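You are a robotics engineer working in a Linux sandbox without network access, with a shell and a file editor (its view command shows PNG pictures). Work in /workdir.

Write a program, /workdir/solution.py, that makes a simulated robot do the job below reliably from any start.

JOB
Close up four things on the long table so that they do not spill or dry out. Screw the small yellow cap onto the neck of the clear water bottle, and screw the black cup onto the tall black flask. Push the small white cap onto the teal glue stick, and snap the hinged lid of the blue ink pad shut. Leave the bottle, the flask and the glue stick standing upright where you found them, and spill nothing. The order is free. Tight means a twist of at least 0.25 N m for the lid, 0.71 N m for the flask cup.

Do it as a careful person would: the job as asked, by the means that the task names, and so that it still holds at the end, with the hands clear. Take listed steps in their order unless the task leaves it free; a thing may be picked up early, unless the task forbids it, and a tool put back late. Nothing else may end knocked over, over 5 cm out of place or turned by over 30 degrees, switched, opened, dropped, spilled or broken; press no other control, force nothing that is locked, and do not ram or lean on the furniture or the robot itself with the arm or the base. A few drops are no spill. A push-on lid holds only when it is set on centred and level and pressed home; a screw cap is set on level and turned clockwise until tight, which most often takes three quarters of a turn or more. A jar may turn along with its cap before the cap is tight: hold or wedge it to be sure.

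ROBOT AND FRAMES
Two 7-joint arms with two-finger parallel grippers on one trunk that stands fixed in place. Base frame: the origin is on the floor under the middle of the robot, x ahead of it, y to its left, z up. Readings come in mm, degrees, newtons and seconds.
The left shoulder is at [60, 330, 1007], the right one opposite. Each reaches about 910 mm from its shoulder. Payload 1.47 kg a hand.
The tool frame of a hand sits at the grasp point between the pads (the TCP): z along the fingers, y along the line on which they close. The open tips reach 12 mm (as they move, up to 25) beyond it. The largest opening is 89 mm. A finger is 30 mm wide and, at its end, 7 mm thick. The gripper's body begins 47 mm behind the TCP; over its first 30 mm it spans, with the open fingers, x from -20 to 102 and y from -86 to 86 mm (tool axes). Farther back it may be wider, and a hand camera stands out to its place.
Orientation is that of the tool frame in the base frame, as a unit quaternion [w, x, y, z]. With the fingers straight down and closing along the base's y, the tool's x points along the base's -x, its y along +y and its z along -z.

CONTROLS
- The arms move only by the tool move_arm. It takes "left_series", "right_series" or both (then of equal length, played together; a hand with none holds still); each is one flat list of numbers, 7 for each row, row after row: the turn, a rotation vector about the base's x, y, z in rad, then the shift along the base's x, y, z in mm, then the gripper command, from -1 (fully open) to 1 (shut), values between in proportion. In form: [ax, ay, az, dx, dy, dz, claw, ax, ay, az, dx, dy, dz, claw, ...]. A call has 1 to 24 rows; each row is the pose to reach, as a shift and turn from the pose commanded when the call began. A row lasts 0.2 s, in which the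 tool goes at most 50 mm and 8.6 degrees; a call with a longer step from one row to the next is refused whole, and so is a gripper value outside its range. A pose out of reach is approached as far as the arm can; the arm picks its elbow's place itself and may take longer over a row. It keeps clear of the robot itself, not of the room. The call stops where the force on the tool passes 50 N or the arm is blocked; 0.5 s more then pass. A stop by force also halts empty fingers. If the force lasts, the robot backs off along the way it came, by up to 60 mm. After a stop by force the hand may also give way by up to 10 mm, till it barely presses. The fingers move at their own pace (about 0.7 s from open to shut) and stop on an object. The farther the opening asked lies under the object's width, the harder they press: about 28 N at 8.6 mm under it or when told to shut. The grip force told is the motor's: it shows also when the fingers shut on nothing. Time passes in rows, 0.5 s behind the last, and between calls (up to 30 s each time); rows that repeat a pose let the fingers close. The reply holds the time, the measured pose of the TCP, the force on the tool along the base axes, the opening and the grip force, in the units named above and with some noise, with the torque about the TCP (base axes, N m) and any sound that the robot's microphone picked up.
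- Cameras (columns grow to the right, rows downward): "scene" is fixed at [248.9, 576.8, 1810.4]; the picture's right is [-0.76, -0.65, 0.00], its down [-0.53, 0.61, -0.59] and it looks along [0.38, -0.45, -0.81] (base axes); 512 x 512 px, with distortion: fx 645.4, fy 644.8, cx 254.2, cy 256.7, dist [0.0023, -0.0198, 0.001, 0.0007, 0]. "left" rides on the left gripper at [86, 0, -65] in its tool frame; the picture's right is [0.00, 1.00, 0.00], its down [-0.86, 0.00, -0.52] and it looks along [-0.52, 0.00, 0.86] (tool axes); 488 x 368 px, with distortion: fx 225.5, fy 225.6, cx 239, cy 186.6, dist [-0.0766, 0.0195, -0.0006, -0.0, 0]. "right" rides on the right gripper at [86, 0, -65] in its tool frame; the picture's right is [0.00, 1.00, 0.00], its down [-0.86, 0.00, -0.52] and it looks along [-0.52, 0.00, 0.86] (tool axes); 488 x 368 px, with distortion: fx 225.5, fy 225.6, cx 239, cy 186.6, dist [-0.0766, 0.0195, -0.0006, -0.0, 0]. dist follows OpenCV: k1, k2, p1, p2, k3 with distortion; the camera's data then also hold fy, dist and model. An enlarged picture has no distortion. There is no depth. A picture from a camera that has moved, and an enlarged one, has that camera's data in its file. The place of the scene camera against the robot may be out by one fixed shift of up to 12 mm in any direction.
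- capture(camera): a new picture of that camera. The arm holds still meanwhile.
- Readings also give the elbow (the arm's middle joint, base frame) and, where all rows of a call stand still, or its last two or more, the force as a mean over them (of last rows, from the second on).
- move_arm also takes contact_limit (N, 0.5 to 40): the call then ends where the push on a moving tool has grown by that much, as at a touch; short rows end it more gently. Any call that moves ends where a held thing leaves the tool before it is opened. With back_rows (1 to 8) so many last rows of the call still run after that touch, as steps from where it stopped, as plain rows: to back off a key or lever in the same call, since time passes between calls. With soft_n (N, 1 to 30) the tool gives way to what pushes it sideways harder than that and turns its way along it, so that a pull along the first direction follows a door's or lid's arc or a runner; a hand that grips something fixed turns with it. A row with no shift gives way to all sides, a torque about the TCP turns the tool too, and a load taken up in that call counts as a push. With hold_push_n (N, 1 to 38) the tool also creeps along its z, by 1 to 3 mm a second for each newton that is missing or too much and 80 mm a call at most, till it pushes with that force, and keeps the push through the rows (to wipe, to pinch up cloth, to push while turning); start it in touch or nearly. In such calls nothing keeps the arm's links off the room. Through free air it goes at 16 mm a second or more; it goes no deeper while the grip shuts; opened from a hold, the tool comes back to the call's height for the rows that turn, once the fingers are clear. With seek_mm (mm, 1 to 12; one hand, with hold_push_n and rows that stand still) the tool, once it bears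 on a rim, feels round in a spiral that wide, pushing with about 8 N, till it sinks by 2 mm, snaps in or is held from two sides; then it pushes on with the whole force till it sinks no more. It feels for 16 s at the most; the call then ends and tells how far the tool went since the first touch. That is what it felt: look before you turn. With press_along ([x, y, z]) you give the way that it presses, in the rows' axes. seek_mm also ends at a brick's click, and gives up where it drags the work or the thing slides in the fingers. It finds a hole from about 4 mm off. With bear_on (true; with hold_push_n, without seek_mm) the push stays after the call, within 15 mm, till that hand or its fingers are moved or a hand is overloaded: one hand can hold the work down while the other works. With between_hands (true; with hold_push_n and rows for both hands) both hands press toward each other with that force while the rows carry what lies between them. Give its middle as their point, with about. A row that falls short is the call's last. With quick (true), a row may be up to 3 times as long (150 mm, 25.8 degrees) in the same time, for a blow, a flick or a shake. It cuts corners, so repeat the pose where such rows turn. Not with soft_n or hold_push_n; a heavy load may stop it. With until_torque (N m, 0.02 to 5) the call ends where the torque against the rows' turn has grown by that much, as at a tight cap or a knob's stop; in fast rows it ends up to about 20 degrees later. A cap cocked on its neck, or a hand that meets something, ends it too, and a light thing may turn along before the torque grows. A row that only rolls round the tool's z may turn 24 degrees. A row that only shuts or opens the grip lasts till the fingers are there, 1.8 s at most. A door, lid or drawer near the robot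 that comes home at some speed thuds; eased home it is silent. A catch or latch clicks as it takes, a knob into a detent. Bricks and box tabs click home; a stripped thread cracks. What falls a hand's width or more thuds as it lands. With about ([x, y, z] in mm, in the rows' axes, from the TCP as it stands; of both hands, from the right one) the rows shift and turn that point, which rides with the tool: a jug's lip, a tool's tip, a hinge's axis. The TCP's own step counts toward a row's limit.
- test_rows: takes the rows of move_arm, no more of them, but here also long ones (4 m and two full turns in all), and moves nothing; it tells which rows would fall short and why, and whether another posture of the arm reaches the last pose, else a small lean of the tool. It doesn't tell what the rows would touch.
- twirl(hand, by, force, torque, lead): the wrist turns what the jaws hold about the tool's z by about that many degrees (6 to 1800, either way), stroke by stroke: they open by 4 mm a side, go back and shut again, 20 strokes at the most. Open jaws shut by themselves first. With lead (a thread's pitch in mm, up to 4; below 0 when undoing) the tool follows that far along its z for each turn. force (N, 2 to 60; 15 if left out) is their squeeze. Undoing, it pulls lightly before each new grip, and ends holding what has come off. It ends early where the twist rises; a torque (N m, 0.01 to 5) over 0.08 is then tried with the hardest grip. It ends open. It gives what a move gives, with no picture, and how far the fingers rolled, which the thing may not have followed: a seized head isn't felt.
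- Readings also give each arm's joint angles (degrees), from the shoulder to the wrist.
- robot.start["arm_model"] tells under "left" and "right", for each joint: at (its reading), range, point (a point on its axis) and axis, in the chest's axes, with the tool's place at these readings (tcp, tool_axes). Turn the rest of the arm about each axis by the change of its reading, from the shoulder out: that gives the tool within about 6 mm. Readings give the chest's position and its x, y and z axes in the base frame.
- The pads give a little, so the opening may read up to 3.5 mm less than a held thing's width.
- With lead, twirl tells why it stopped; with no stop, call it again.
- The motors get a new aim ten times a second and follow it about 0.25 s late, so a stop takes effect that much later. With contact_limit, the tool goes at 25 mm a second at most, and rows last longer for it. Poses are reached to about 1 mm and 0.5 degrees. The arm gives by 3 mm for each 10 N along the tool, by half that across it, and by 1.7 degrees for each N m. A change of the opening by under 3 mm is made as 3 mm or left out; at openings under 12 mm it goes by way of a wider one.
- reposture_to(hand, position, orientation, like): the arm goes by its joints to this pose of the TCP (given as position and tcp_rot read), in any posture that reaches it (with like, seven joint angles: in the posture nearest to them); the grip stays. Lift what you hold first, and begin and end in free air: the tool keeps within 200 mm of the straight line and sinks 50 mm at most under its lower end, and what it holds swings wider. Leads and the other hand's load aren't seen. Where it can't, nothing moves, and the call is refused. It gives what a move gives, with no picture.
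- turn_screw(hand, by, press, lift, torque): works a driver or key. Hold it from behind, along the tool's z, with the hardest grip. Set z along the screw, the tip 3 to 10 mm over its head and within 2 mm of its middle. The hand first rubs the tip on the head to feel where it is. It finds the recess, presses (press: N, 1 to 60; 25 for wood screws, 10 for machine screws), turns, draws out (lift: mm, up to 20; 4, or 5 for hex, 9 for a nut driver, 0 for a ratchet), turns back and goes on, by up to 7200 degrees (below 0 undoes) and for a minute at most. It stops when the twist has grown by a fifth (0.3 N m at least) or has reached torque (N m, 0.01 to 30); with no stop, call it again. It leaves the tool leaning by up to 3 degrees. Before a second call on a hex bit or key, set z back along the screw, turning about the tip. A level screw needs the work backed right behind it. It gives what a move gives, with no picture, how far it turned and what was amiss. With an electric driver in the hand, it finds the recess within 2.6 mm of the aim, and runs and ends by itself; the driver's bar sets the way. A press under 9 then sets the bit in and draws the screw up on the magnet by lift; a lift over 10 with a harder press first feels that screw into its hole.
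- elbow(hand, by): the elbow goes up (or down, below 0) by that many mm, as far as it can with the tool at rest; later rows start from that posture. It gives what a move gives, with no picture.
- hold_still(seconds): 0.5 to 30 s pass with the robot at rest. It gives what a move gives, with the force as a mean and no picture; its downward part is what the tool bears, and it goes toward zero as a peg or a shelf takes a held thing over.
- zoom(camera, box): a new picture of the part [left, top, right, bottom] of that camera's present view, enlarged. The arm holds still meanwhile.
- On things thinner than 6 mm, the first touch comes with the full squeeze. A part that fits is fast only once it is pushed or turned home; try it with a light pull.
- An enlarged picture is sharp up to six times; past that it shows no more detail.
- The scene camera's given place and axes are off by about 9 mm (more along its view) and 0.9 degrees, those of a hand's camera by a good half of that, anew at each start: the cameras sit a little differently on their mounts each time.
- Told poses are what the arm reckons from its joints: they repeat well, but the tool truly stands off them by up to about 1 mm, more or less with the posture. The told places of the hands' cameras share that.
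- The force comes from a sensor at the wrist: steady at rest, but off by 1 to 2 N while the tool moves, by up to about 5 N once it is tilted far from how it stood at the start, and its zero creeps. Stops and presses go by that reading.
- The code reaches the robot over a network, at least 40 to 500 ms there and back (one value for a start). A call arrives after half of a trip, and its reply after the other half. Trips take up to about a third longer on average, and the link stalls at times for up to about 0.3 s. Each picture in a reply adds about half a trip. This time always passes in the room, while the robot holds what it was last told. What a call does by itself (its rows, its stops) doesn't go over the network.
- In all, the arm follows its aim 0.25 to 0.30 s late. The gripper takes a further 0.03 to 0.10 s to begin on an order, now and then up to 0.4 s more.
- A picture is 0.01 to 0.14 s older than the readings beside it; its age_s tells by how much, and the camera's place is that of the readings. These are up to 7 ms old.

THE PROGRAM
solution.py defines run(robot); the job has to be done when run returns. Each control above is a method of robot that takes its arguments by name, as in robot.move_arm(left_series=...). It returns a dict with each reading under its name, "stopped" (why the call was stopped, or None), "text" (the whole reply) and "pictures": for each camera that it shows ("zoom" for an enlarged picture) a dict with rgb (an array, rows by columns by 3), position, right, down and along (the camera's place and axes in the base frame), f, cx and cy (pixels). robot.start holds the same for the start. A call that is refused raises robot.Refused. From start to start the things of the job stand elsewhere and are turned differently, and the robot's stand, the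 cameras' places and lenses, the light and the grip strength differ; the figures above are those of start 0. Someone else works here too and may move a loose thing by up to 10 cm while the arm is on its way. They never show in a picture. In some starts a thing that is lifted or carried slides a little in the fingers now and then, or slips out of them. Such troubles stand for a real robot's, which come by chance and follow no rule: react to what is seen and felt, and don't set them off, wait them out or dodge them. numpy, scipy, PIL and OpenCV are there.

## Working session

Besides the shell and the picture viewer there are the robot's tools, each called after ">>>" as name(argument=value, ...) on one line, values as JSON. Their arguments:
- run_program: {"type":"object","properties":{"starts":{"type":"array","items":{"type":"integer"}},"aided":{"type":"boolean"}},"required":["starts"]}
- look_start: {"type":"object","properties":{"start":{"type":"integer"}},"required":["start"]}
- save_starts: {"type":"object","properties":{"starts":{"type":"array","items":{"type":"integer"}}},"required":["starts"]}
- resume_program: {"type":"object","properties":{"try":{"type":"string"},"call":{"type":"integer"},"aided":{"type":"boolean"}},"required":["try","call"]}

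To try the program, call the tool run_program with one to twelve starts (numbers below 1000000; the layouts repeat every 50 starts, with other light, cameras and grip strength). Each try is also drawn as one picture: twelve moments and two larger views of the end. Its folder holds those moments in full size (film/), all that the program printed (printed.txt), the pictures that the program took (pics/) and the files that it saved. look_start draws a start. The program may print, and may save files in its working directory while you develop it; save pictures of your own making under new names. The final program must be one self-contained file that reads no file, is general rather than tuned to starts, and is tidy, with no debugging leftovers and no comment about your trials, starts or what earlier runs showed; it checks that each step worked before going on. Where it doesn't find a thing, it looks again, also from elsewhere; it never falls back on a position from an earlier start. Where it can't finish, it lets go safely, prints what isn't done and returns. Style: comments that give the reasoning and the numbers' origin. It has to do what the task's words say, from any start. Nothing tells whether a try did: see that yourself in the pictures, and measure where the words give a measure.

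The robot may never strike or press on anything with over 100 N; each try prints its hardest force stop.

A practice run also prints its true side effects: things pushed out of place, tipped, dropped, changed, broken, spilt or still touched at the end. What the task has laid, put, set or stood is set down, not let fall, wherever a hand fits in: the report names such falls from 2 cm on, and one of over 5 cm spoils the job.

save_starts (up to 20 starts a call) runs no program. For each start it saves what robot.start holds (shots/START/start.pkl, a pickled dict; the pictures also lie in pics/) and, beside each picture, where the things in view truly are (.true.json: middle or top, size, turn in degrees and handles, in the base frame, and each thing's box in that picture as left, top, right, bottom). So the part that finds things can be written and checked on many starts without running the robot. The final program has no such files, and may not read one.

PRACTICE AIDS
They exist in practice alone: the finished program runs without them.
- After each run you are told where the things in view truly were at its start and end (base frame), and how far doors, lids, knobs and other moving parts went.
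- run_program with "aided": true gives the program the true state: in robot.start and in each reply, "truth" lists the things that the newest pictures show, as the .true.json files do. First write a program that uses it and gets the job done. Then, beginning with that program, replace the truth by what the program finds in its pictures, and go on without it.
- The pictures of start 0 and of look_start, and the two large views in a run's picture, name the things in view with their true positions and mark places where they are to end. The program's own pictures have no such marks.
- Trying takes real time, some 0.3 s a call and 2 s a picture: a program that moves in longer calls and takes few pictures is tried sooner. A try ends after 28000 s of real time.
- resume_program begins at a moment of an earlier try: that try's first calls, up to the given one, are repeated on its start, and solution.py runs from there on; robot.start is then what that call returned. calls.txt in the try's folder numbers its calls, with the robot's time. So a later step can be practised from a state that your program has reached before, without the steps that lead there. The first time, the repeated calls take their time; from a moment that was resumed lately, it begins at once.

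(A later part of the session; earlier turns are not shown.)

View /workdir/dev/scene_0.png

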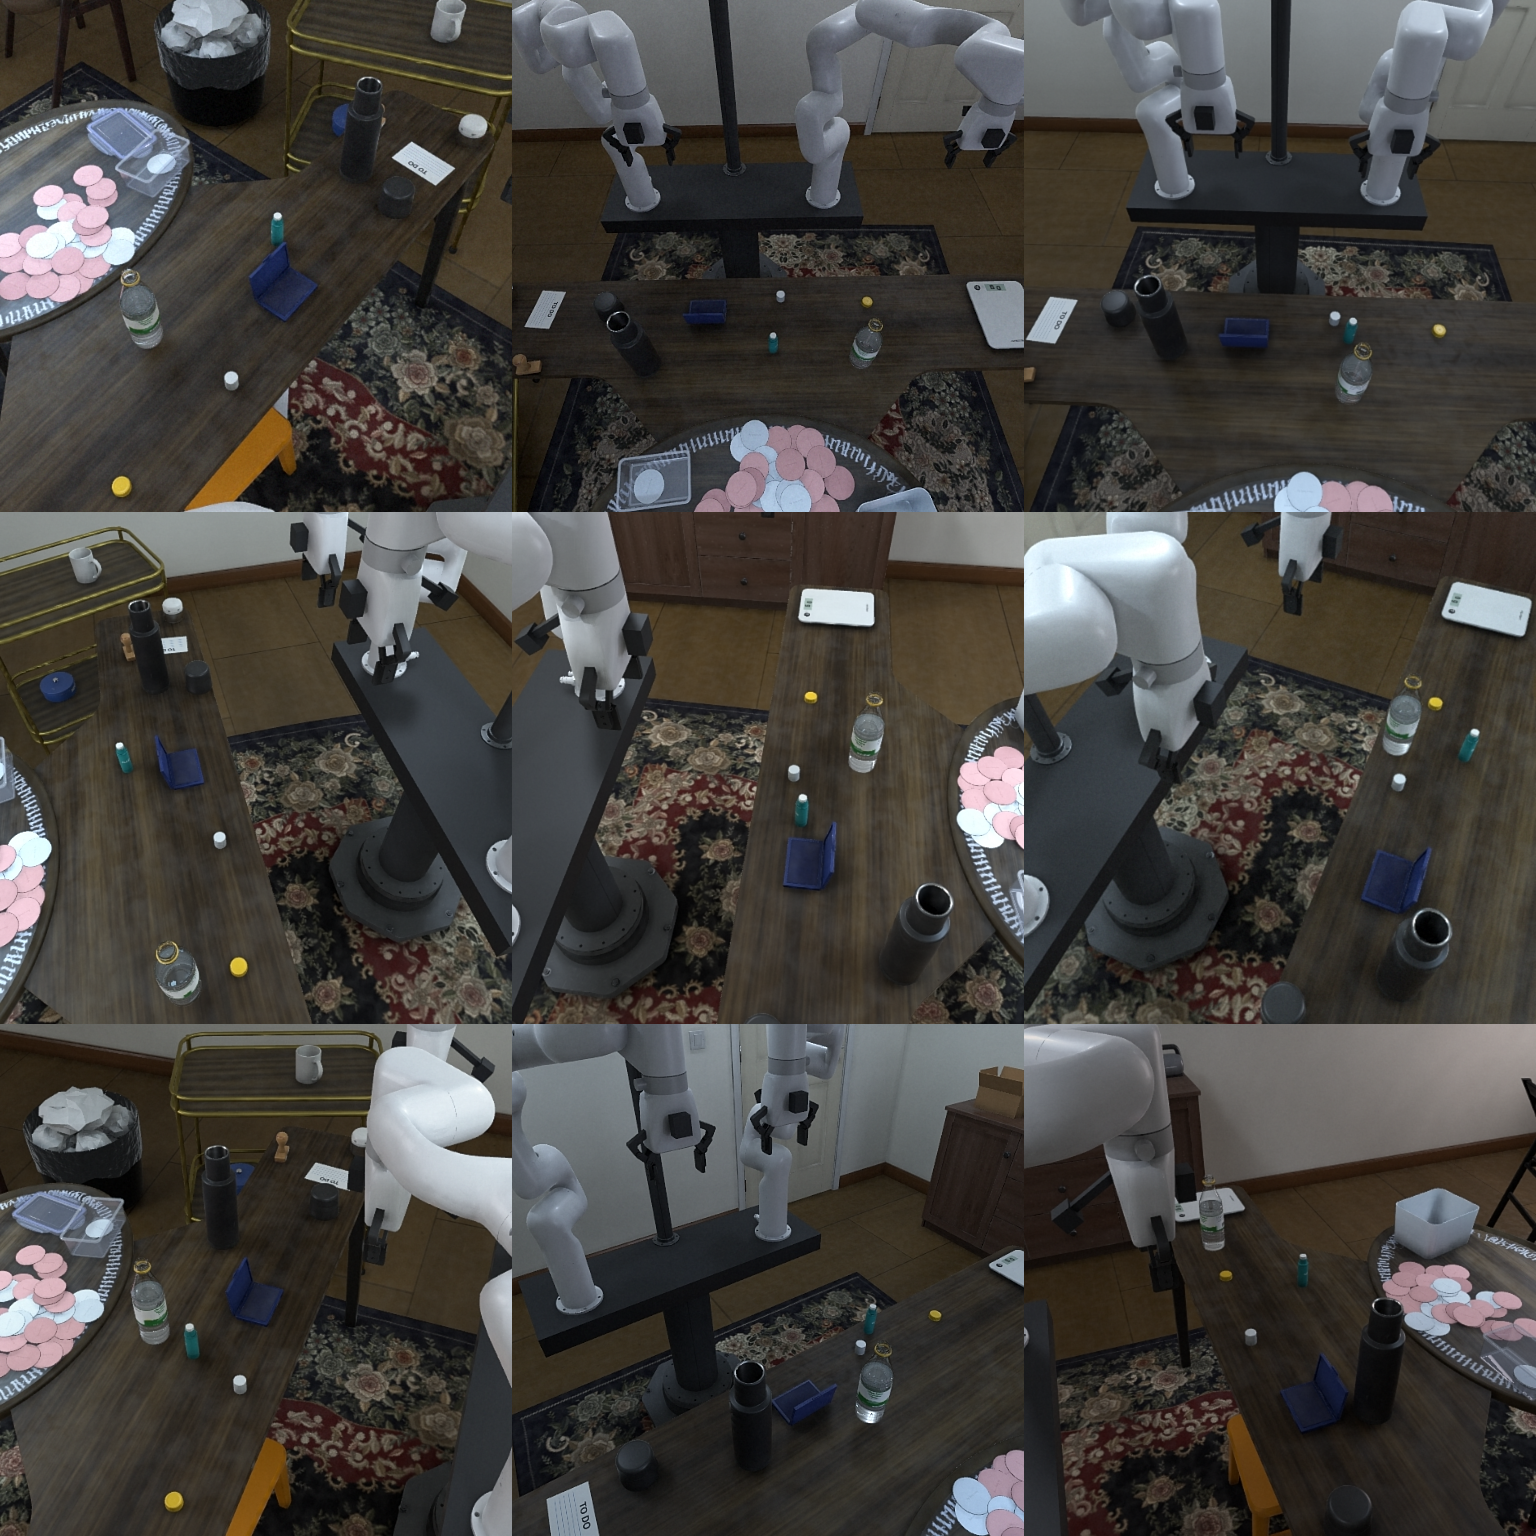

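View /workdir/dev/scene_9.png

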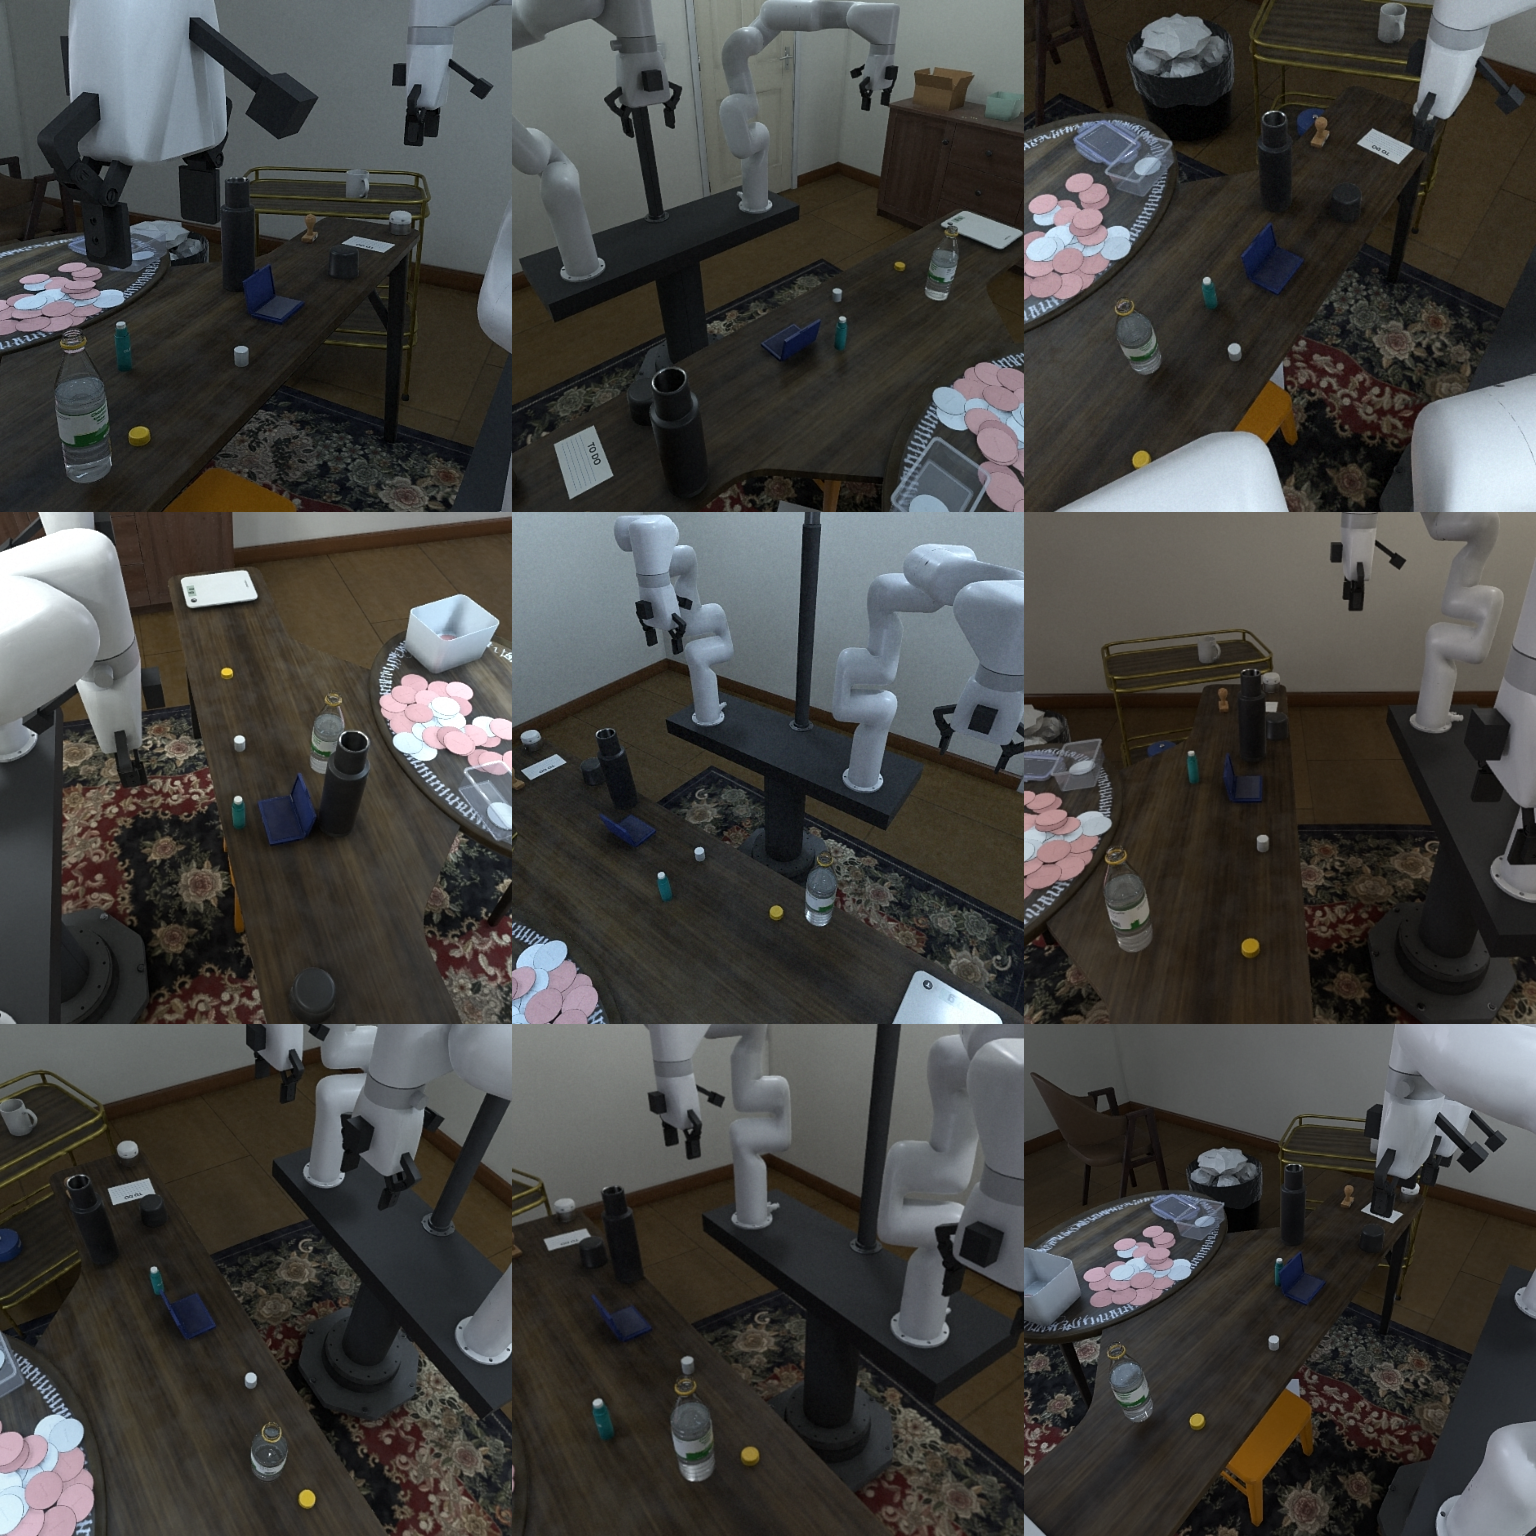

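```bash
cd /workdir; for s in 2 5 16 24 28; do python3 - <<E
import json
for c in ['scene','right','left']:
    for t in json.load(open(f'shots/$s/pics/000_{c}.true.json'))['things']:
        if t['name'] not in ['water bottle','vacuum flask','glue stick','ink pad lid']: print($s,c,t)
E
done
```

```text
2 scene {'name': 'glue stick cap', 'centre': [530.0, 160.0, 734.0], 'size': [25.0, 25.0, 29.0], 'yaw': -90.0, 'tilt': 0, 'foot_top_z': [720.0, 749.0], 'box': [305, 311, 316, 326]}
2 scene {'name': 'lid', 'centre': [550.0, 420.0, 726.0], 'size': [32.0, 32.0, 13.0], 'yaw': -90.0, 'tilt': 0, 'foot_top_z': [720.0, 733.0], 'box': [408, 325, 422, 338]}
2 scene {'name': 'ink pad', 'centre': [570.0, -60.0, 725.0], 'size': [110.0, 72.0, 11.0], 'yaw': -90.0, 'tilt': 0, 'foot_top_z': [720.0, 731.0], 'box': [199, 318, 245, 341]}
2 right {'name': 'glue stick cap', 'centre': [530.0, 160.0, 734.0], 'size': [25.0, 25.0, 29.0], 'yaw': -90.0, 'tilt': 0, 'foot_top_z': [720.0, 749.0], 'box': [354, 168, 371, 183]}
2 right {'name': 'lid', 'centre': [550.0, 420.0, 726.0], 'size': [32.0, 32.0, 13.0], 'yaw': -90.0, 'tilt': 0, 'foot_top_z': [720.0, 733.0], 'box': [450, 174, 466, 187]}
2 right {'name': 'ink pad', 'centre': [570.0, -60.0, 725.0], 'size': [110.0, 72.0, 11.0], 'yaw': -90.0, 'tilt': 0, 'foot_top_z': [720.0, 731.0], 'box': [243, 174, 291, 202]}
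2 left {'name': 'glue stick cap', 'centre': [530.0, 160.0, 734.0], 'size': [25.0, 25.0, 29.0], 'yaw': -90.0, 'tilt': 0, 'foot_top_z': [720.0, 749.0], 'box': [197, 158, 211, 175]}
2 left {'name': 'lid', 'centre': [550.0, 420.0, 726.0], 'size': [32.0, 32.0, 13.0], 'yaw': -90.0, 'tilt': 0, 'foot_top_z': [720.0, 733.0], 'box': [317, 166, 334, 181]}
2 left {'name': 'ink pad', 'centre': [570.0, -60.0, 725.0], 'size': [110.0, 72.0, 11.0], 'yaw': -90.0, 'tilt': 0, 'foot_top_z': [720.0, 731.0], 'box': [80, 166, 137, 195]}
5 scene {'name': 'glue stick cap', 'centre': [630.0, 210.0, 734.0], 'size': [25.0, 25.0, 29.0], 'yaw': -90.0, 'tilt': 0, 'foot_top_z': [720.0, 749.0], 'box': [367, 262, 382, 279]}
5 right {'name': 'glue stick cap', 'centre': [630.0, 210.0, 734.0], 'size': [25.0, 25.0, 29.0], 'yaw': -90.0, 'tilt': 0, 'foot_top_z': [720.0, 749.0], 'box': [364, 203, 380, 218]}
5 left {'name': 'glue stick cap', 'centre': [630.0, 210.0, 734.0], 'size': [25.0, 25.0, 29.0], 'yaw': -90.0, 'tilt': 0, 'foot_top_z': [720.0, 749.0], 'box': [214, 203, 226, 219]}
16 scene {'name': 'kitchen scale tare button', 'centre': [514.0, 710.0, 739.0], 'handles': [[514.0, 710.0, 741.0]], 'moves': 'slides', 'axis': [0.0, 0.0, -1.0], 'now': -0.0, 'shut_open': [0.0, 2.0]}
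16 scene {'name': 'ink pad', 'centre': [570.0, -110.0, 725.0], 'size': [110.0, 72.0, 11.0], 'yaw': -90.0, 'tilt': 0, 'foot_top_z': [720.0, 731.0], 'box': [97, 281, 140, 319]}
16 right {'name': 'kitchen scale tare button', 'centre': [514.0, 710.0, 739.0], 'handles': [[514.0, 710.0, 741.0]], 'moves': 'slides', 'axis': [0.0, 0.0, -1.0], 'now': -0.0, 'shut_open': [0.0, 2.0]}
16 right {'name': 'ink pad', 'centre': [570.0, -110.0, 725.0], 'size': [110.0, 72.0, 11.0], 'yaw': -90.0, 'tilt': 0, 'foot_top_z': [720.0, 731.0], 'box': [218, 176, 266, 203]}
16 left {'name': 'kitchen scale tare button', 'centre': [514.0, 710.0, 739.0], 'handles': [[514.0, 710.0, 741.0]], 'moves': 'slides', 'axis': [0.0, 0.0, -1.0], 'now': -0.0, 'shut_open': [0.0, 2.0], 'box': [282, 175, 290, 183]}
16 left {'name': 'ink pad', 'centre': [570.0, -110.0, 725.0], 'size': [110.0, 72.0, 11.0], 'yaw': -90.0, 'tilt': 0, 'foot_top_z': [720.0, 731.0], 'box': [-12, 186, 0, 206]}
24 scene {'name': 'glue stick cap', 'centre': [330.0, 110.0, 734.0], 'size': [25.0, 25.0, 29.0], 'yaw': -90.0, 'tilt': 0, 'foot_top_z': [720.0, 749.0], 'box': [226, 347, 240, 368]}
24 right {'name': 'glue stick cap', 'centre': [330.0, 110.0, 734.0], 'size': [25.0, 25.0, 29.0], 'yaw': -90.0, 'tilt': 0, 'foot_top_z': [720.0, 749.0], 'box': [348, 80, 366, 94]}
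24 left {'name': 'glue stick cap', 'centre': [330.0, 110.0, 734.0], 'size': [25.0, 25.0, 29.0], 'yaw': -90.0, 'tilt': 0, 'foot_top_z': [720.0, 749.0], 'box': [217, 75, 230, 89]}
28 scene {'name': 'glue stick cap', 'centre': [580.0, 210.0, 734.0], 'size': [25.0, 25.0, 29.0], 'yaw': -90.0, 'tilt': 0, 'foot_top_z': [720.0, 749.0], 'box': [321, 225, 331, 239]}
28 right {'name': 'glue stick cap', 'centre': [580.0, 210.0, 734.0], 'size': [25.0, 25.0, 29.0], 'yaw': -90.0, 'tilt': 0, 'foot_top_z': [720.0, 749.0], 'box': [384, 195, 401, 210]}
28 left {'name': 'glue stick cap', 'centre': [580.0, 210.0, 734.0], 'size': [25.0, 25.0, 29.0], 'yaw': -90.0, 'tilt': 0, 'foot_top_z': [720.0, 749.0], 'box': [243, 200, 253, 215]}
```

```bash
cd /workdir; cat > dev/plan.py <<'E'
import json,pickle,numpy as np
from PIL import Image, ImageDraw
W=300;H=190
im=Image.new('RGB',(W*5,H*10),'white');d=ImageDraw.Draw(im)
for s in range(50):
    T={}
    for c in ['scene','right','left']:
        for t in json.load(open(f'shots/{s}/pics/000_{c}.true.json'))['things']:
            T.setdefault(t['name'],t)
    ox,oy=(s%5)*W,(s//5)*H
    k=0.22
    def P(x,y): return (ox+W/2-y*k, oy+H-10-(x-200)*k)
    d.rectangle([ox,oy,ox+W,oy+H],outline='gray'); d.text((ox+3,oy+3),str(s),fill='black')
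    def C(x,y,r,col):
        a=P(x,y); d.ellipse([a[0]-r*k,a[1]-r*k,a[0]+r*k,a[1]+r*k],fill=col,outline='black')
    px,py,_=T['ink pad lid']['pivot']
    d.polygon([P(px+13,py+55),P(px+13,py-55),P(px-72,py-55),P(px-72,py+55)],fill='blue')
    C(px-76,py+220,12.5,'white');C(px-56,py+480,16,'yellow');C(px-90,py-330,35,'gray')
    for n,col in [('water bottle','cyan'),('vacuum flask','black'),('glue stick','green')]:
        t=T[n];C(t['centre'][0],t['centre'][1],t['size'][0]/2,col)
    d.line([P(px-135,-700),P(px-135,700)],fill='brown')
    d.line([P(200,330),P(230,330)],fill='red');d.line([P(200,-330),P(230,-330)],fill='red')
im.save('dev/plan.png')
E
python3 dev/plan.py
```

```text
(no output)
```

View /workdir/dev/plan.png

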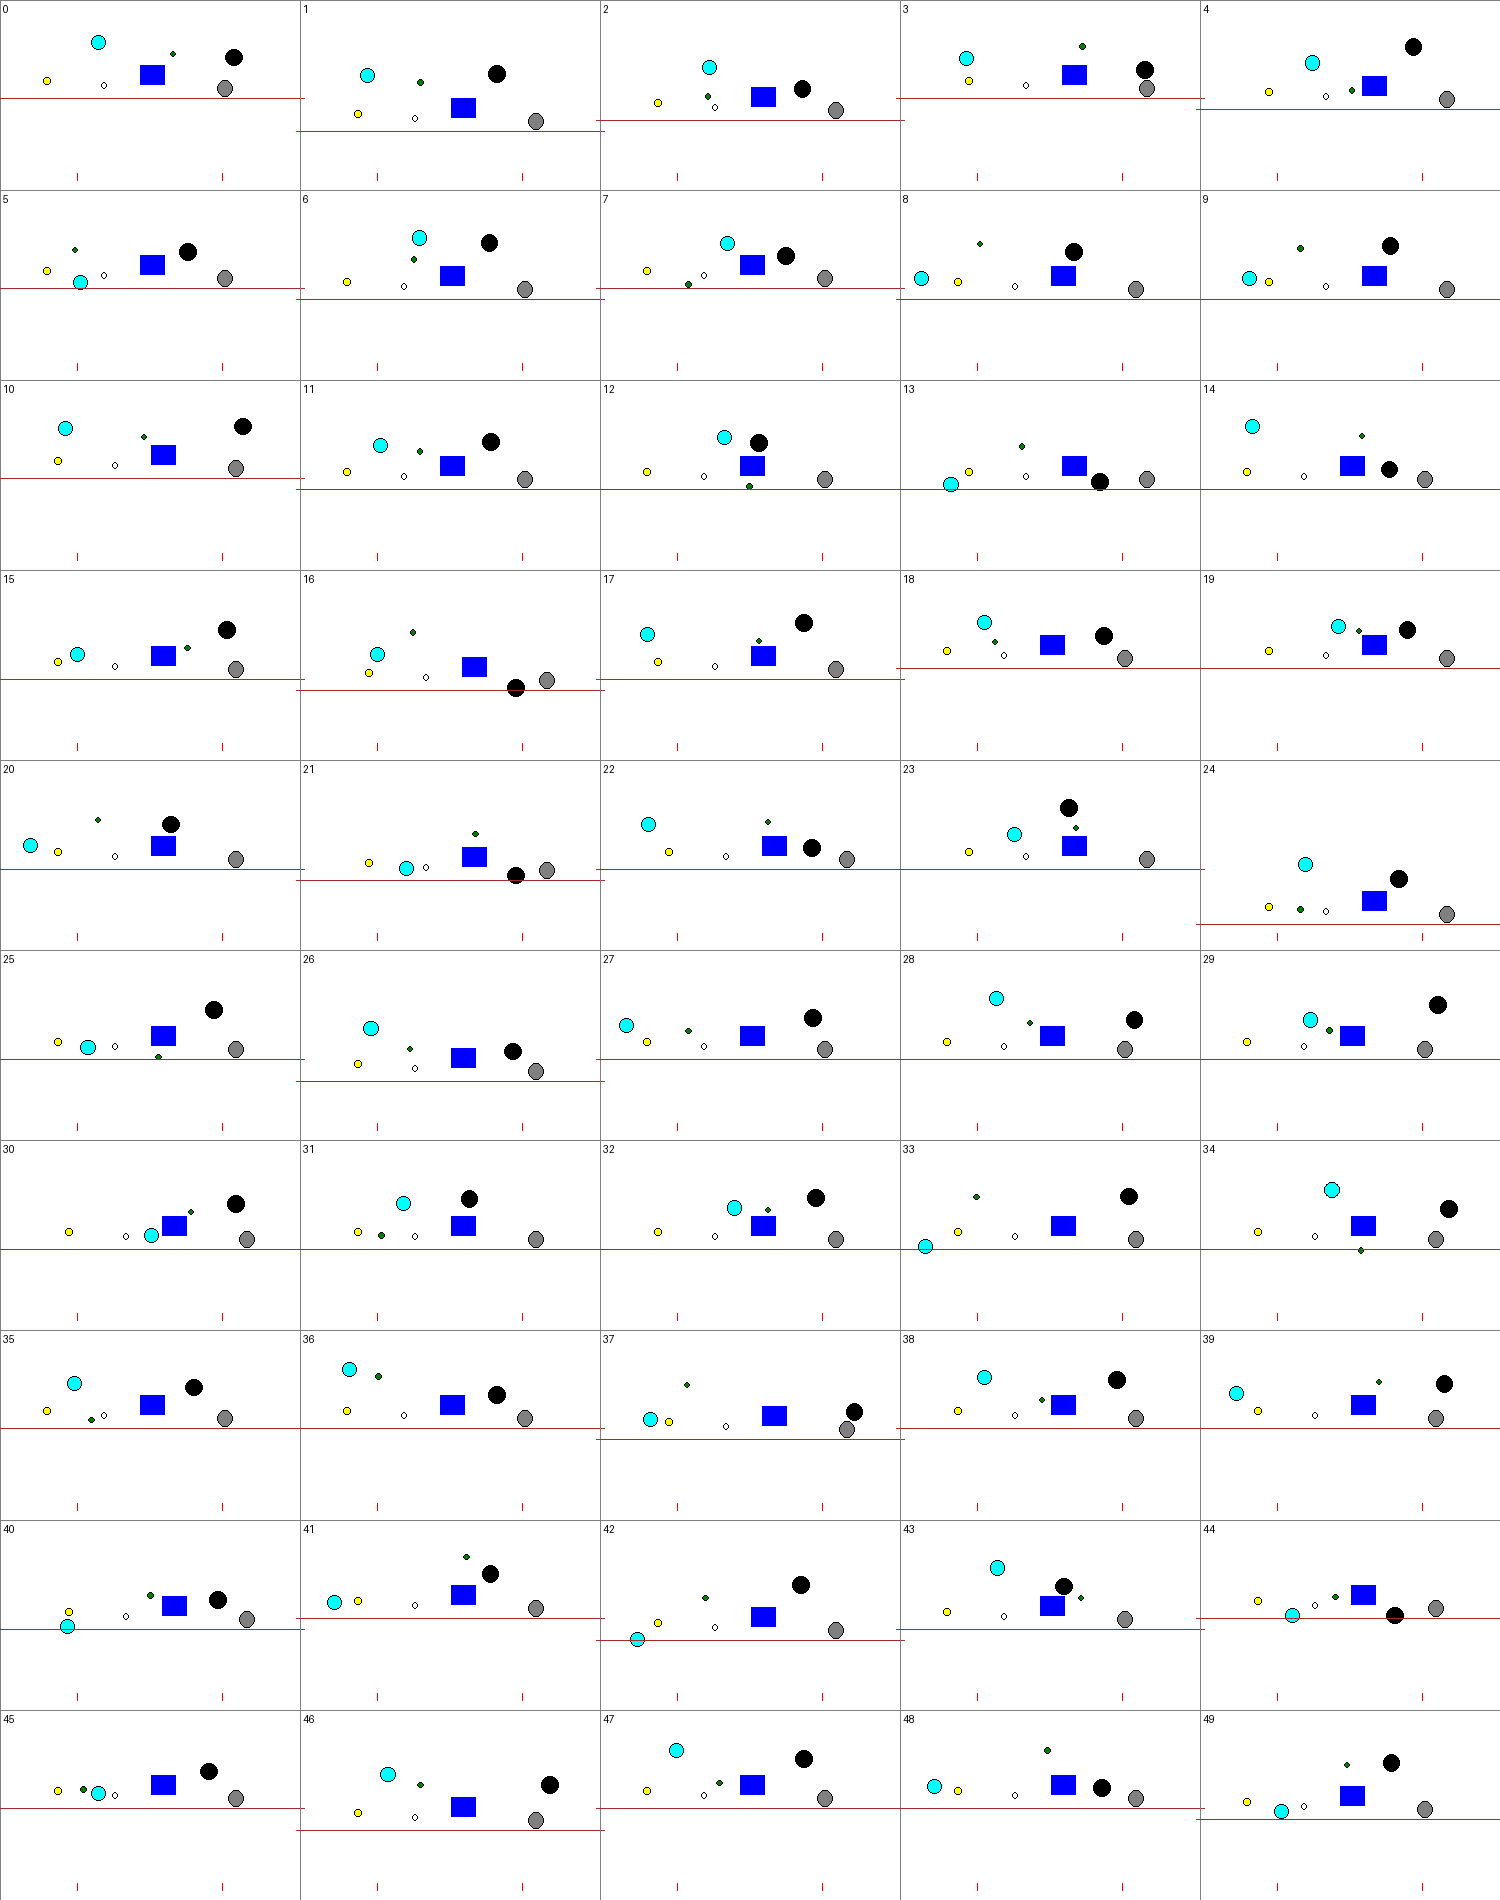

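```bash
cd /workdir; cat > dev/base.py <<'E'
import numpy as np, pickle, json
from scipy.spatial.transform import Rotation as Rot
def quatR(q): return Rot.from_quat([q[1],q[2],q[3],q[0]]).as_matrix()
def toolR(yaw=0,tilt=0,roll=0):
    D=np.diag([-1.,1,-1])
    return Rot.from_euler('z',yaw,degrees=True).as_matrix()@Rot.from_euler('y',-tilt,degrees=True).as_matrix()@Rot.from_euler('z',roll,degrees=True).as_matrix()@D
class B:
    def __init__(s,robot):
        s.r=robot; s.last=robot.start
        s.p={h:np.array(s.last[h+'_position'],float) for h in('left','right')}
        s.R={h:quatR(s.last[h+'_tcp_rot']) for h in('left','right')}
        s.g={h:(-1 if s.last[h+'_finger_gap']>85 else 1) for h in('left','right')}
        s.log=[]
    def show(s,h,tag=''):
        l=s.last
        print(tag,h,'t',l['time'],'p',l[h+'_position'],'F',l[h+'_wrist_force'],'T',l[h+'_wrist_torque'],'gap',l[h+'_finger_gap'],l[h+'_finger_force'],'q',l[h+'_joint angles'],'stop',l['stopped'],list(l.get('pictures',{})))
    def go(s,h,p=None,R=None,g=None,step=40,astep=8,n=None,**kw):
        p=s.p[h] if p is None else np.array(p,float); R=s.R[h] if R is None else R; g=s.g[h] if g is None else g
        rv=Rot.from_matrix(R@s.R[h].T).as_rotvec(); d=p-s.p[h]
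        N=n or int(max(1,np.ceil(np.linalg.norm(d)/step),np.ceil(np.degrees(np.linalg.norm(rv))/astep)))
        k=0
        while k<N:
            m=min(24,N-k); rows=[]
            for i in range(1,m+1): rows+=list(rv*i/N)+list(d*i/N)+[g]
            s.last=s.r.move_arm(**{h+'_series':[float(x) for x in rows]},**kw); k+=m
            if s.last['stopped']: break
        s.g[h]=g
        if s.last['stopped'] or kw:
            s.p[h]=np.array(s.last[h+'_position'],float); s.R[h]=quatR(s.last[h+'_tcp_rot'])
        else: s.p[h]=p; s.R[h]=R
        s.show(h,'go')
        return s.last
    def zoom_at(s,cam,P,half,name=None):
        c=s.cams[cam] if cam=='scene' else s.camof(cam)
        d=np.array(P)-c['position']; z=d@c['along']
        u=c['cx']+c['f']*(d@c['right'])/z; v=c['cy']+c['f']*(d@c['down'])/z; w=half*c['f']/z
        W,H=(512,512) if cam=='scene' else (488,368)
        box=[max(0,u-w),max(0,v-w),min(W,u+w),min(H,v+w)]
        try: r=s.r.zoom(camera=cam,box=[int(x) for x in box])
        except Exception as e: print('zoom refused',cam,box,e); return
        print('zoom',name,cam,[int(x) for x in box],{k:(v if k!='rgb' else v.shape) for k,v in r['pictures']['zoom'].items()})
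        s.log.append((name,r)); return r
    @property
    def cams(s): return s.r.start['pictures']
    def camof(s,h):
        R=s.R[h]; return dict(position=s.p[h]+R@[86,0,-65],right=R@[0,1,0],down=R@[-.856,0,-.517],along=R@[-.517,0,.856],f=225.5,cx=239,cy=186.6)
E
cat dev/base.py > solution.py; cat >> solution.py <<'E'
def run(robot):
    b=B(robot)
    print([a for a in dir(robot) if not a.startswith('_')])
    print(robot.start.get('truth'))
    r=b.go('right',[560,-330,1080],toolR())
    print(r['text']); print(r.keys())
    r=robot.capture(camera='right'); b.log.append(('cap',r)); print(r['text']); print(r.get('truth'))
    b.go('right',[540,-380,900],toolR(0,30))
    r=robot.capture(camera='right'); b.log.append(('cap',r)); print(r.get('truth'))
    b.zoom_at('right',[757,-381,930],70,'flasktop')
    b.go('right',[520,-350,830],toolR(0,10))
    r=robot.capture(camera='right'); b.log.append(('cap',r)); print(r.get('truth'))
    b.zoom_at('right',[620,-350,745],70,'cup')
    b.go('right',[560,-60,860],toolR(0,10))
    r=robot.capture(camera='right'); b.log.append(('cap',r)); print(r.get('truth'))
    b.zoom_at('right',[772,-104,770],60,'glue')
    b.zoom_at('right',[690,-10,760],90,'ink')
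    b.go('right',[400,-250,1100],toolR(0,0))
    b.go('left',[560,470,1000],toolR(0,0))
    b.go('left',[580,470,800],toolR(0,0))
    r=robot.capture(camera='left'); b.log.append(('cap',r)); print(r.get('truth'))
    b.zoom_at('left',[650,470,727],30,'ycap')
    b.go('left',[560,210,810],toolR(0,0))
    b.zoom_at('left',[630,210,735],30,'wcap')
    b.go('left',[640,236,900],toolR(0,45))
    r=robot.capture(camera='left'); b.log.append(('cap',r)); print(r.get('truth'))
    b.zoom_at('left',[825,236,915],40,'neck')
    b.zoom_at('scene',[640,236,950],200,'hand')
    pickle.dump(b.log,open('log.pkl','wb'))
E
```

```text
(no output)
```

>>> run_program(starts=[0], aided=true)

```text
start 0: the program ran to its end; ended at 28 s after 23 calls; force stops 0; side effects: none; picture: runs/005_start0/film.png
truly, at the start (base frame, mm): water bottle middle [825.0, 236.0, 826.0], turned -110.0 degrees; vacuum flask middle [757.0, -381.0, 846.0], turned 134.0 degrees; glue stick middle [772.0, -104.0, 764.0], turned 121.0 degrees; ink pad lid middle [717.0, -10.0, 764.0], turned to 100.0 degrees (shut 0.0, open 174.0)
truly, at the end (base frame, mm): water bottle middle [825.0, 236.0, 826.0], turned -110.0 degrees; vacuum flask middle [757.0, -381.0, 846.0], turned 134.0 degrees; glue stick middle [772.0, -104.0, 764.0], turned 121.0 degrees; ink pad lid middle [717.0, -10.0, 764.0], turned to 100.0 degrees (shut 0.0, open 174.0); glue stick cap middle [630.0, 210.0, 734.0], turned -90.0 degrees; lid middle [650.0, 470.0, 726.0], turned -90.0 degrees; ink pad middle [670.0, -10.0, 725.0], turned -90.0 degrees; flask cup middle [630.0, -348.0, 753.0], turned -90.0 degrees; card disc middle [1030.0, 238.0, 721.0], turned 78.0 degrees; card disc middle [1018.0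, 132.0, 723.0], turned -92.0 degrees; card disc middle [1032.0, 187.0, 722.0], turned 109.0 degrees; card disc middle [1038.0, 267.0, 723.0], turned 19.0 degrees
truly, parts that move: ink pad lid turns from 0 (shut) to 174 (open) degrees: 100 at the start, 100 to 100 on the way, 100 at the end; dial turns from 0 (shut) to 355 (open) degrees: 0 at the start, 0 to 0 on the way, 0 at the end; kitchen scale tare button slides from 0 (shut) to 2 (open) mm: -0 at the start, -0 to -0 on the way, -0 at the end
372, 488, 3)}
go left t 26.7 p [640.2, 235.9, 900.0] F [-0.2, 0.1, 0.4] T [-0.03, 0.01, -0.02] gap 88.7 0.2 q [32.2, 16.8, -12.0, 129.7, 54.5, -14.6, 143.5] stop None []
[{'name': 'water bottle', 'centre': [825.0, 236.0, 826.0], 'size': [64.0, 64.0, 213.0], 'yaw': -110.0, 'tilt': 0, 'foot_top_z': [720.0, 933.0]}, {'name': 'vacuum flask', 'centre': [757.0, -381.0, 846.0], 'size': [76.0, 76.0, 253.0], 'yaw': 134.0, 'tilt': 0, 'foot_top_z': [720.0, 973.0]}, {'name': 'glue stick', 'centre': [772.0, -104.0, 764.0], 'size': [25.0, 25.0, 89.0], 'yaw': 121.0, 'tilt': 0, 'foot_top_z': [720.0, 809.0]}, {'name': 'ink pad lid', 'centre': [717.0, -10.0, 764.0], 'handles': [[724.0, -10.0, 802.0]], 'moves': 'turns', 'axis': [0.0, 1.0, 0.0], 'pivot': [706.0, -10.0, 729.0], 'now': 100.0, 'shut_open': [0.0, 174.0]}, {'name': 'glue stick cap', 'centre': [630.0, 210.0, 734.0], 'size': [25.0, 25.0, 29.0], 'yaw': -90.0, 'tilt': 0, 'foot_top_z': [720.0, 749.0]}, {'name': 'lid', 'centre': [650.0, 470.0, 726.0], 'size': [32.0, 32.0, 13.0], 'yaw': -90.0, 'tilt': 0, 'foot_top_z': [720.0, 733.0]}, {'name': 'ink pad', 'centre': [670.0, -10.0, 725.0], 'size': [110.0, 72.0, 11.0], 'yaw': -90.0, 'tilt': 0, 'foot_top_z': [720.0, 731.0]}, {'name': 'flask cup', 'centre': [630.0, -348.0, 753.0], 'size': [74.0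, 72.0, 66.0], 'yaw': -90.0, 'tilt': 0, 'foot_top_z': [720.0, 786.0]}, {'name': 'card disc', 'centre': [1030.0, 238.0, 721.0], 'size': [70.0, 70.0, 1.0], 'yaw': 78.0, 'tilt': 1, 'foot_top_z': [720.0, 723.0]}, {'name': 'card disc', 'centre': [1018.0, 132.0, 723.0], 'size': [70.0, 70.0, 1.0], 'yaw': -92.0, 'tilt': 2, 'foot_top_z': [721.0, 725.0]}, {'name': 'card disc', 'centre': [1032.0, 187.0, 722.0], 'size': [70.0, 70.0, 1.0], 'yaw': 109.0, 'tilt': 2, 'foot_top_z': [719.0, 725.0]}, {'name': 'card disc', 'centre': [1038.0, 267.0, 723.0], 'size': [70.0, 70.0, 1.0], 'yaw': 19.0, 'tilt': 1, 'foot_top_z': [721.0, 724.0]}]
zoom neck left [206, 234, 271, 300] {'position': array([532.6, 236. , 883.8]), 'right': array([0.0038, 1.    , 0.0028]), 'down': array([ 0.2412, -0.0037,  0.9705]), 'along': array([ 0.9705, -0.0031, -0.2412]), 'f': 1230.4, 'cx': 246.8, 'cy': -259.7, 'age_s': 0.042, 'rgb': (372, 488, 3)}
zoom hand scene [76, 186, 335, 445] {'position': array([ 248.9,  576.8, 1810.4]), 'right': array([-0.7579, -0.6523,  0.    ]), 'down': array([-0.5272,  0.6125, -0.589 ]), 'along': array([ 0.3842, -0.4464, -0.8081]), 'f': 1274.4, 'cx': 352.2, 'cy': 139.9, 'age_s': 0.021, 'rgb': (512, 512, 3)}
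```

```bash
cd /workdir; ls runs/005_start0 runs/005_start0/pics; cut -c1-330 runs/005_start0/printed.txt | head -60; cat runs/005_start0/calls.txt | cut -c1-150 | head -8
cat > dev/mont.py <<'E'
import sys
from PIL import Image, ImageDraw
import numpy as np
out=sys.argv[1]; cols=int(sys.argv[2]); gain=float(sys.argv[3]); fs=sys.argv[4:]
ims=[Image.open(f).convert('RGB') for f in fs]
W=max(i.width for i in ims);H=max(i.height for i in ims)
im=Image.new('RGB',(W*cols,H*((len(ims)+cols-1)//cols)))
for k,i in enumerate(ims):
    a=(np.asarray(i)/255.)**gain
    i=Image.fromarray((a*255).astype('uint8')); ImageDraw.Draw(i).text((3,3),fs[k].split('/')[-1],fill='yellow')
    im.paste(i,(W*(k%cols),H*(k//cols)))
im.save(out)
E
python3 dev/mont.py dev/m.png 3 0.7 runs/005_start0/pics/*zoom*.png
```

```text
runs/005_start0:
calls.txt
film
film.png
log.pkl
pics
printed.txt
solution.py

runs/005_start0/pics:
000_left.json
000_left.png
000_right.json
000_right.png
000_scene.json
000_scene.png
002_right.json
002_right.png
005_right.json
005_right.png
006_zoom.json
006_zoom.png
008_right.json
008_right.png
009_zoom.json
009_zoom.png
012_right.json
012_right.png
013_zoom.json
013_zoom.png
014_zoom.json
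014_zoom.png
019_left.json
019_left.png
020_zoom.json
020_zoom.png
023_zoom.json
023_zoom.png
025_left.json
025_left.png
026_zoom.json
026_zoom.png
027_zoom.json
027_zoom.png
['Refused', 'start']
[{'name': 'water bottle', 'centre': [825.0, 236.0, 826.0], 'size': [64.0, 64.0, 213.0], 'yaw': -110.0, 'tilt': 0, 'foot_top_z': [720.0, 933.0]}, {'name': 'vacuum flask', 'centre': [757.0, -381.0, 846.0], 'size': [76.0, 76.0, 253.0], 'yaw': 134.0, 'tilt': 0, 'foot_top_z': [720.0, 973.0]}, {'name': 'glue stick', 'centre': [772.0, 
go right t 3.3 p [559.3, -330.0, 1080.1] F [-0.2, 0.3, 0.3] T [-0.03, -0.03, 0.01] gap 88.7 0.1 q [114.3, -49.7, -74.9, 89.5, -48.7, 101.9, -146.2] stop None []
time: 3.3
left_position: [359.7, 596.6, 1186.0]
left_tcp_rot: [0.0, 0.0, 1.0, -0.001]
left_wrist_force: [-0.5, 0.1, 0.0]
left_wrist_torque: [-0.02, -0.06, 0.01]
left_finger_gap: 88.7
left_finger_force: 0.0
left_joint angles: [-33.7, -10.5, -6.8, 91.7, -1.2, 98.8, 139.5]
left_elbow: [54.9, 334.0, 1304.8]
right_position: [559.3, -330.0, 1080.1]
right_tcp_rot: [-0.001, 0.0, 1.0, 0.001]
right_wrist_force: [-0.2, 0.3, 0.3]
right_wrist_torque: [-0.03, -0.03, 0.01]
right_finger_gap: 88.7
right_finger_force: 0.1
right_joint angles: [114.3, -49.7, -74.9, 89.5, -48.7, 101.9, -146.2]
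right_elbow: [194.0, -505.1, 1207.0]
right joints allow a turn about the tool's z of: [350.0, -40.0]
chest position: [-0.0, 0.1, 1006.9]
chest axes: [[1.0, 0.0, 0.0001], [0.0, 1.0, 0.0], [-0.0001, 0.0, 1.0]]
dict_keys(['stopped', 'text', 'time', 'left_position', 'left_tcp_rot', 'left_wrist_force', 'left_wrist_torque', 'left_finger_gap', 'left_finger_force', 'left_joint angles', 'left_elbow', 'right_position', 'right_tcp_rot', 'right_wrist_force', 'right_wrist_torque', 'right_finger_gap', 'right_finger_force', 'right_joint angles', '
taken
[{'name': 'water bottle', 'centre': [825.0, 236.0, 826.0], 'size': [64.0, 64.0, 213.0], 'yaw': -110.0, 'tilt': 0, 'foot_top_z': [720.0, 933.0]}, {'name': 'vacuum flask', 'centre': [757.0, -381.0, 846.0], 'size': [76.0, 76.0, 253.0], 'yaw': 134.0, 'tilt': 0, 'foot_top_z': [720.0, 973.0]}, {'name': 'glue stick', 'centre': [772.0, 
go right t 5.5 p [540.0, -378.8, 900.3] F [0.3, 0.1, 0.1] T [-0.01, 0.02, -0.01] gap 88.7 0.0 q [81.1, -70.6, -79.7, 140.1, -92.1, 60.4, -131.2] stop None []
[{'name': 'water bottle', 'centre': [825.0, 236.0, 826.0], 'size': [64.0, 64.0, 213.0], 'yaw': -110.0, 'tilt': 0, 'foot_top_z': [720.0, 933.0]}, {'name': 'vacuum flask', 'centre': [757.0, -381.0, 846.0], 'size': [76.0, 76.0, 253.0], 'yaw': 134.0, 'tilt': 0, 'foot_top_z': [720.0, 973.0]}, {'name': 'glue stick', 'centre': [772.0, 
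zoom flasktop right [180, 269, 295, 368] {'position': array([ 432.9, -380.9,  913.5]), 'right': array([-0.0011,  1.    , -0.0041]), 'down': array([0.4845, 0.004 , 0.8748]), 'along': array([ 0.8748, -0.0011, -0.4845]), 'f': 780.6, 'cx': 249.4, 'cy': -288.3, 'age_s': 0.041, 'rgb': (372, 488, 3)}
go right t 7.7 p [519.5, -349.8, 829.7] F [0.2, 0.0, 0.2] T [0.0, 0.02, 0.01] gap 88.7 0.1 q [95.0, -67.8, -88.0, 132.1, -79.6, 69.9, -132.5] stop None []
[{'name': 'water bottle', 'centre': [825.0, 236.0, 826.0], 'size': [64.0, 64.0, 213.0], 'yaw': -110.0, 'tilt': 0, 'foot_top_z': [720.0, 933.0]}, {'name': 'vacuum flask', 'centre': [757.0, -381.0, 846.0], 'size': [76.0, 76.0, 253.0], 'yaw': 134.0, 'tilt': 0, 'foot_top_z': [720.0, 973.0]}, {'name': 'glue stick', 'centre': [772.0, 
zoom cup right [170, 176, 307, 313] {'position': array([ 423.4, -350.5,  878.7]), 'right': array([-0.0016,  1.    , -0.0018]), 'down': array([0.7525, 0.0023, 0.6585]), 'along': array([ 6.585e-01, -4.000e-04, -7.526e-01]), 'f': 595.8, 'cx': 245.2, 'cy': 28.1, 'age_s': 0.033, 'rgb': (372, 488, 3)}
go right t 10.7 p [560.7, -60.2, 859.7] F [0.3, -0.4, 0.2] T [0.05, 0.03, 0.01] gap 88.7 0.1 q [147.4, -62.9, -95.2, 106.1, -74.6, 75.3, -108.1] stop None []
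[{'name': 'water bottle', 'centre': [825.0, 236.0, 826.0], 'size': [64.0, 64.0, 213.0], 'yaw': -110.0, 'tilt': 0, 'foot_top_z': [720.0, 933.0]}, {'name': 'vacuum flask', 'centre': [757.0, -381.0, 846.0], 'size': [76.0, 76.0, 253.0], 'yaw': 134.0, 'tilt': 0, 'foot_top_z': [720.0, 973.0]}, {'name': 'glue stick', 'centre': [772.0, 
zoom glue right [162, 245, 250, 333] {'position': array([463.9, -60.5, 908.3]), 'right': array([-0.0014,  1.    , -0.0017]), 'down': array([0.7523, 0.0021, 0.6589]), 'along': array([ 6.589e-01, -4.000e-04, -7.523e-01]), 'f': 896.8, 'cx': 380.5, 'cy': -233.4, 'age_s': 0.043, 'rgb': (372, 488, 3)}
zoom ink right [204, 171, 359, 326] {'position': array([463.8, -60.5, 908.3]), 'right': array([-0.0018,  1.    , -0.0016]), 'down': array([0.7523, 0.0024, 0.6589]), 'along': array([ 6.589e-01, -1.000e-04, -7.523e-01]), 'f': 518.1, 'cx': 140.9, 'cy': 36.4, 'age_s': 0.037, 'rgb': (372, 488, 3)}
go right t 14.4 p [399.3, -249.9, 1100.1] F [0.0, -0.2, 0.2] T [0.03, -0.01, 0.0] gap 88.7 0.1 q [105.2, -61.2, -47.7, 114.7, -43.7, 109.3, -120.6] stop None []
go left t 17.6 p [559.7, 470.9, 1000.5] F [-0.1, 0.4, 0.0] T [-0.05, -0.01, 0.01] gap 88.7 0.0 q [-21.8, 8.5, 6.4, 101.2, -0.9, 70.4, 164.9] stop None []
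go left t 19.7 p [579.4, 470.2, 800.3] F [-0.3, 0.2, 0.2] T [-0.03, -0.04, 0.01] gap 88.7 0.0 q [-20.7, 25.8, 6.0, 111.9, -3.7, 42.5, 167.4] stop None []
[{'name': 'water bottle', 'centre': [825.0, 236.0, 826.0], 'size': [64.0, 64.0, 213.0], 'yaw': -110.0, 'tilt': 0, 'foot_top_z': [720.0, 933.0]}, {'name': 'vacuum flask', 'centre': [757.0, -381.0, 846.0], 'size': [76.0, 76.0, 253.0], 'yaw': 134.0, 'tilt': 0, 'foot_top_z': [720.0, 973.0]}, {'name': 'glue stick', 'centre': [772.0, 
zoom ycap left [204, 223, 273, 291] {'position': array([492.2, 470. , 864.8]), 'right': array([-0.    ,  1.    , -0.0019]), 'down': array([0.8557, 0.001 , 0.5174]), 'along': array([ 0.5174, -0.0016, -0.8557]), 'f': 1202.2, 'cx': 246.7, 'cy': -194.6, 'age_s': 0.041, 'rgb': (372, 488, 3)}
go left t 23.4 p [559.9, 210.7, 810.1] F [-0.1, 0.0, -0.2] T [-0.02, -0.04, 0.0] gap 88.7 0.0 q [53.5, 27.6, -42.6, 116.8, 26.2, 45.2, 175.2] stop None []
zoom wcap left [205, 221, 272, 289] {'position': array([472.4, 210.6, 873.4]), 'right': array([6.e-04, 1.e+00, 6.e-04]), 'down': array([ 8.552e-01, -8.000e-04,  5.183e-01]), 'along': array([ 5.183e-01,  2.000e-04, -8.552e-01]), 'f': 1203.7, 'cx': 246.7, 'cy': -183.9, 'age_s': 0.045, 'rgb': (372, 488, 3)}
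go left t 26.7 p [640.2, 235.9, 900.0] F [-0.2, 0.1, 0.4] T [-0.03, 0.01, -0.02] gap 88.7 0.2 q [32.2, 16.8, -12.0, 129.7, 54.5, -14.6, 143.5] stop None []
[{'name': 'water bottle', 'centre': [825.0, 236.0, 826.0], 'size': [64.0, 64.0, 213.0], 'yaw': -110.0, 'tilt': 0, 'foot_top_z': [720.0, 933.0]}, {'name': 'vacuum flask', 'centre': [757.0, -381.0, 846.0], 'size': [76.0, 76.0, 253.0], 'yaw': 134.0, 'tilt': 0, 'foot_top_z': [720.0, 973.0]}, {'name': 'glue stick', 'centre': [772.0, 
zoom neck left [206, 234, 271, 300] {'position': array([532.6, 236. , 883.8]), 'right': array([0.0038, 1.    , 0.0028]), 'down': array([ 0.2412, -0.0037,  0.9705]), 'along': array([ 0.9705, -0.0031, -0.2412]), 'f': 1230.4, 'cx': 246.8, 'cy': -259.7, 'age_s': 0.042, 'rgb': (372, 488, 3)}
zoom hand scene [76, 186, 335, 445] {'position': array([ 248.9,  576.8, 1810.4]), 'right': array([-0.7579, -0.6523,  0.    ]), 'down': array([-0.5272,  0.6125, -0.589 ]), 'along': array([ 0.3842, -0.4464, -0.8081]), 'f': 1274.4, 'cx': 352.2, 'cy': 139.9, 'age_s': 0.021, 'rgb': (512, 512, 3)}
1 3.3 s move_arm
2 3.5 s capture
3 5.5 s move_arm
4 5.8 s capture
5 6.2 s zoom
6 7.7 s move_arm
7 7.9 s capture
8 8.2 s zoom
```

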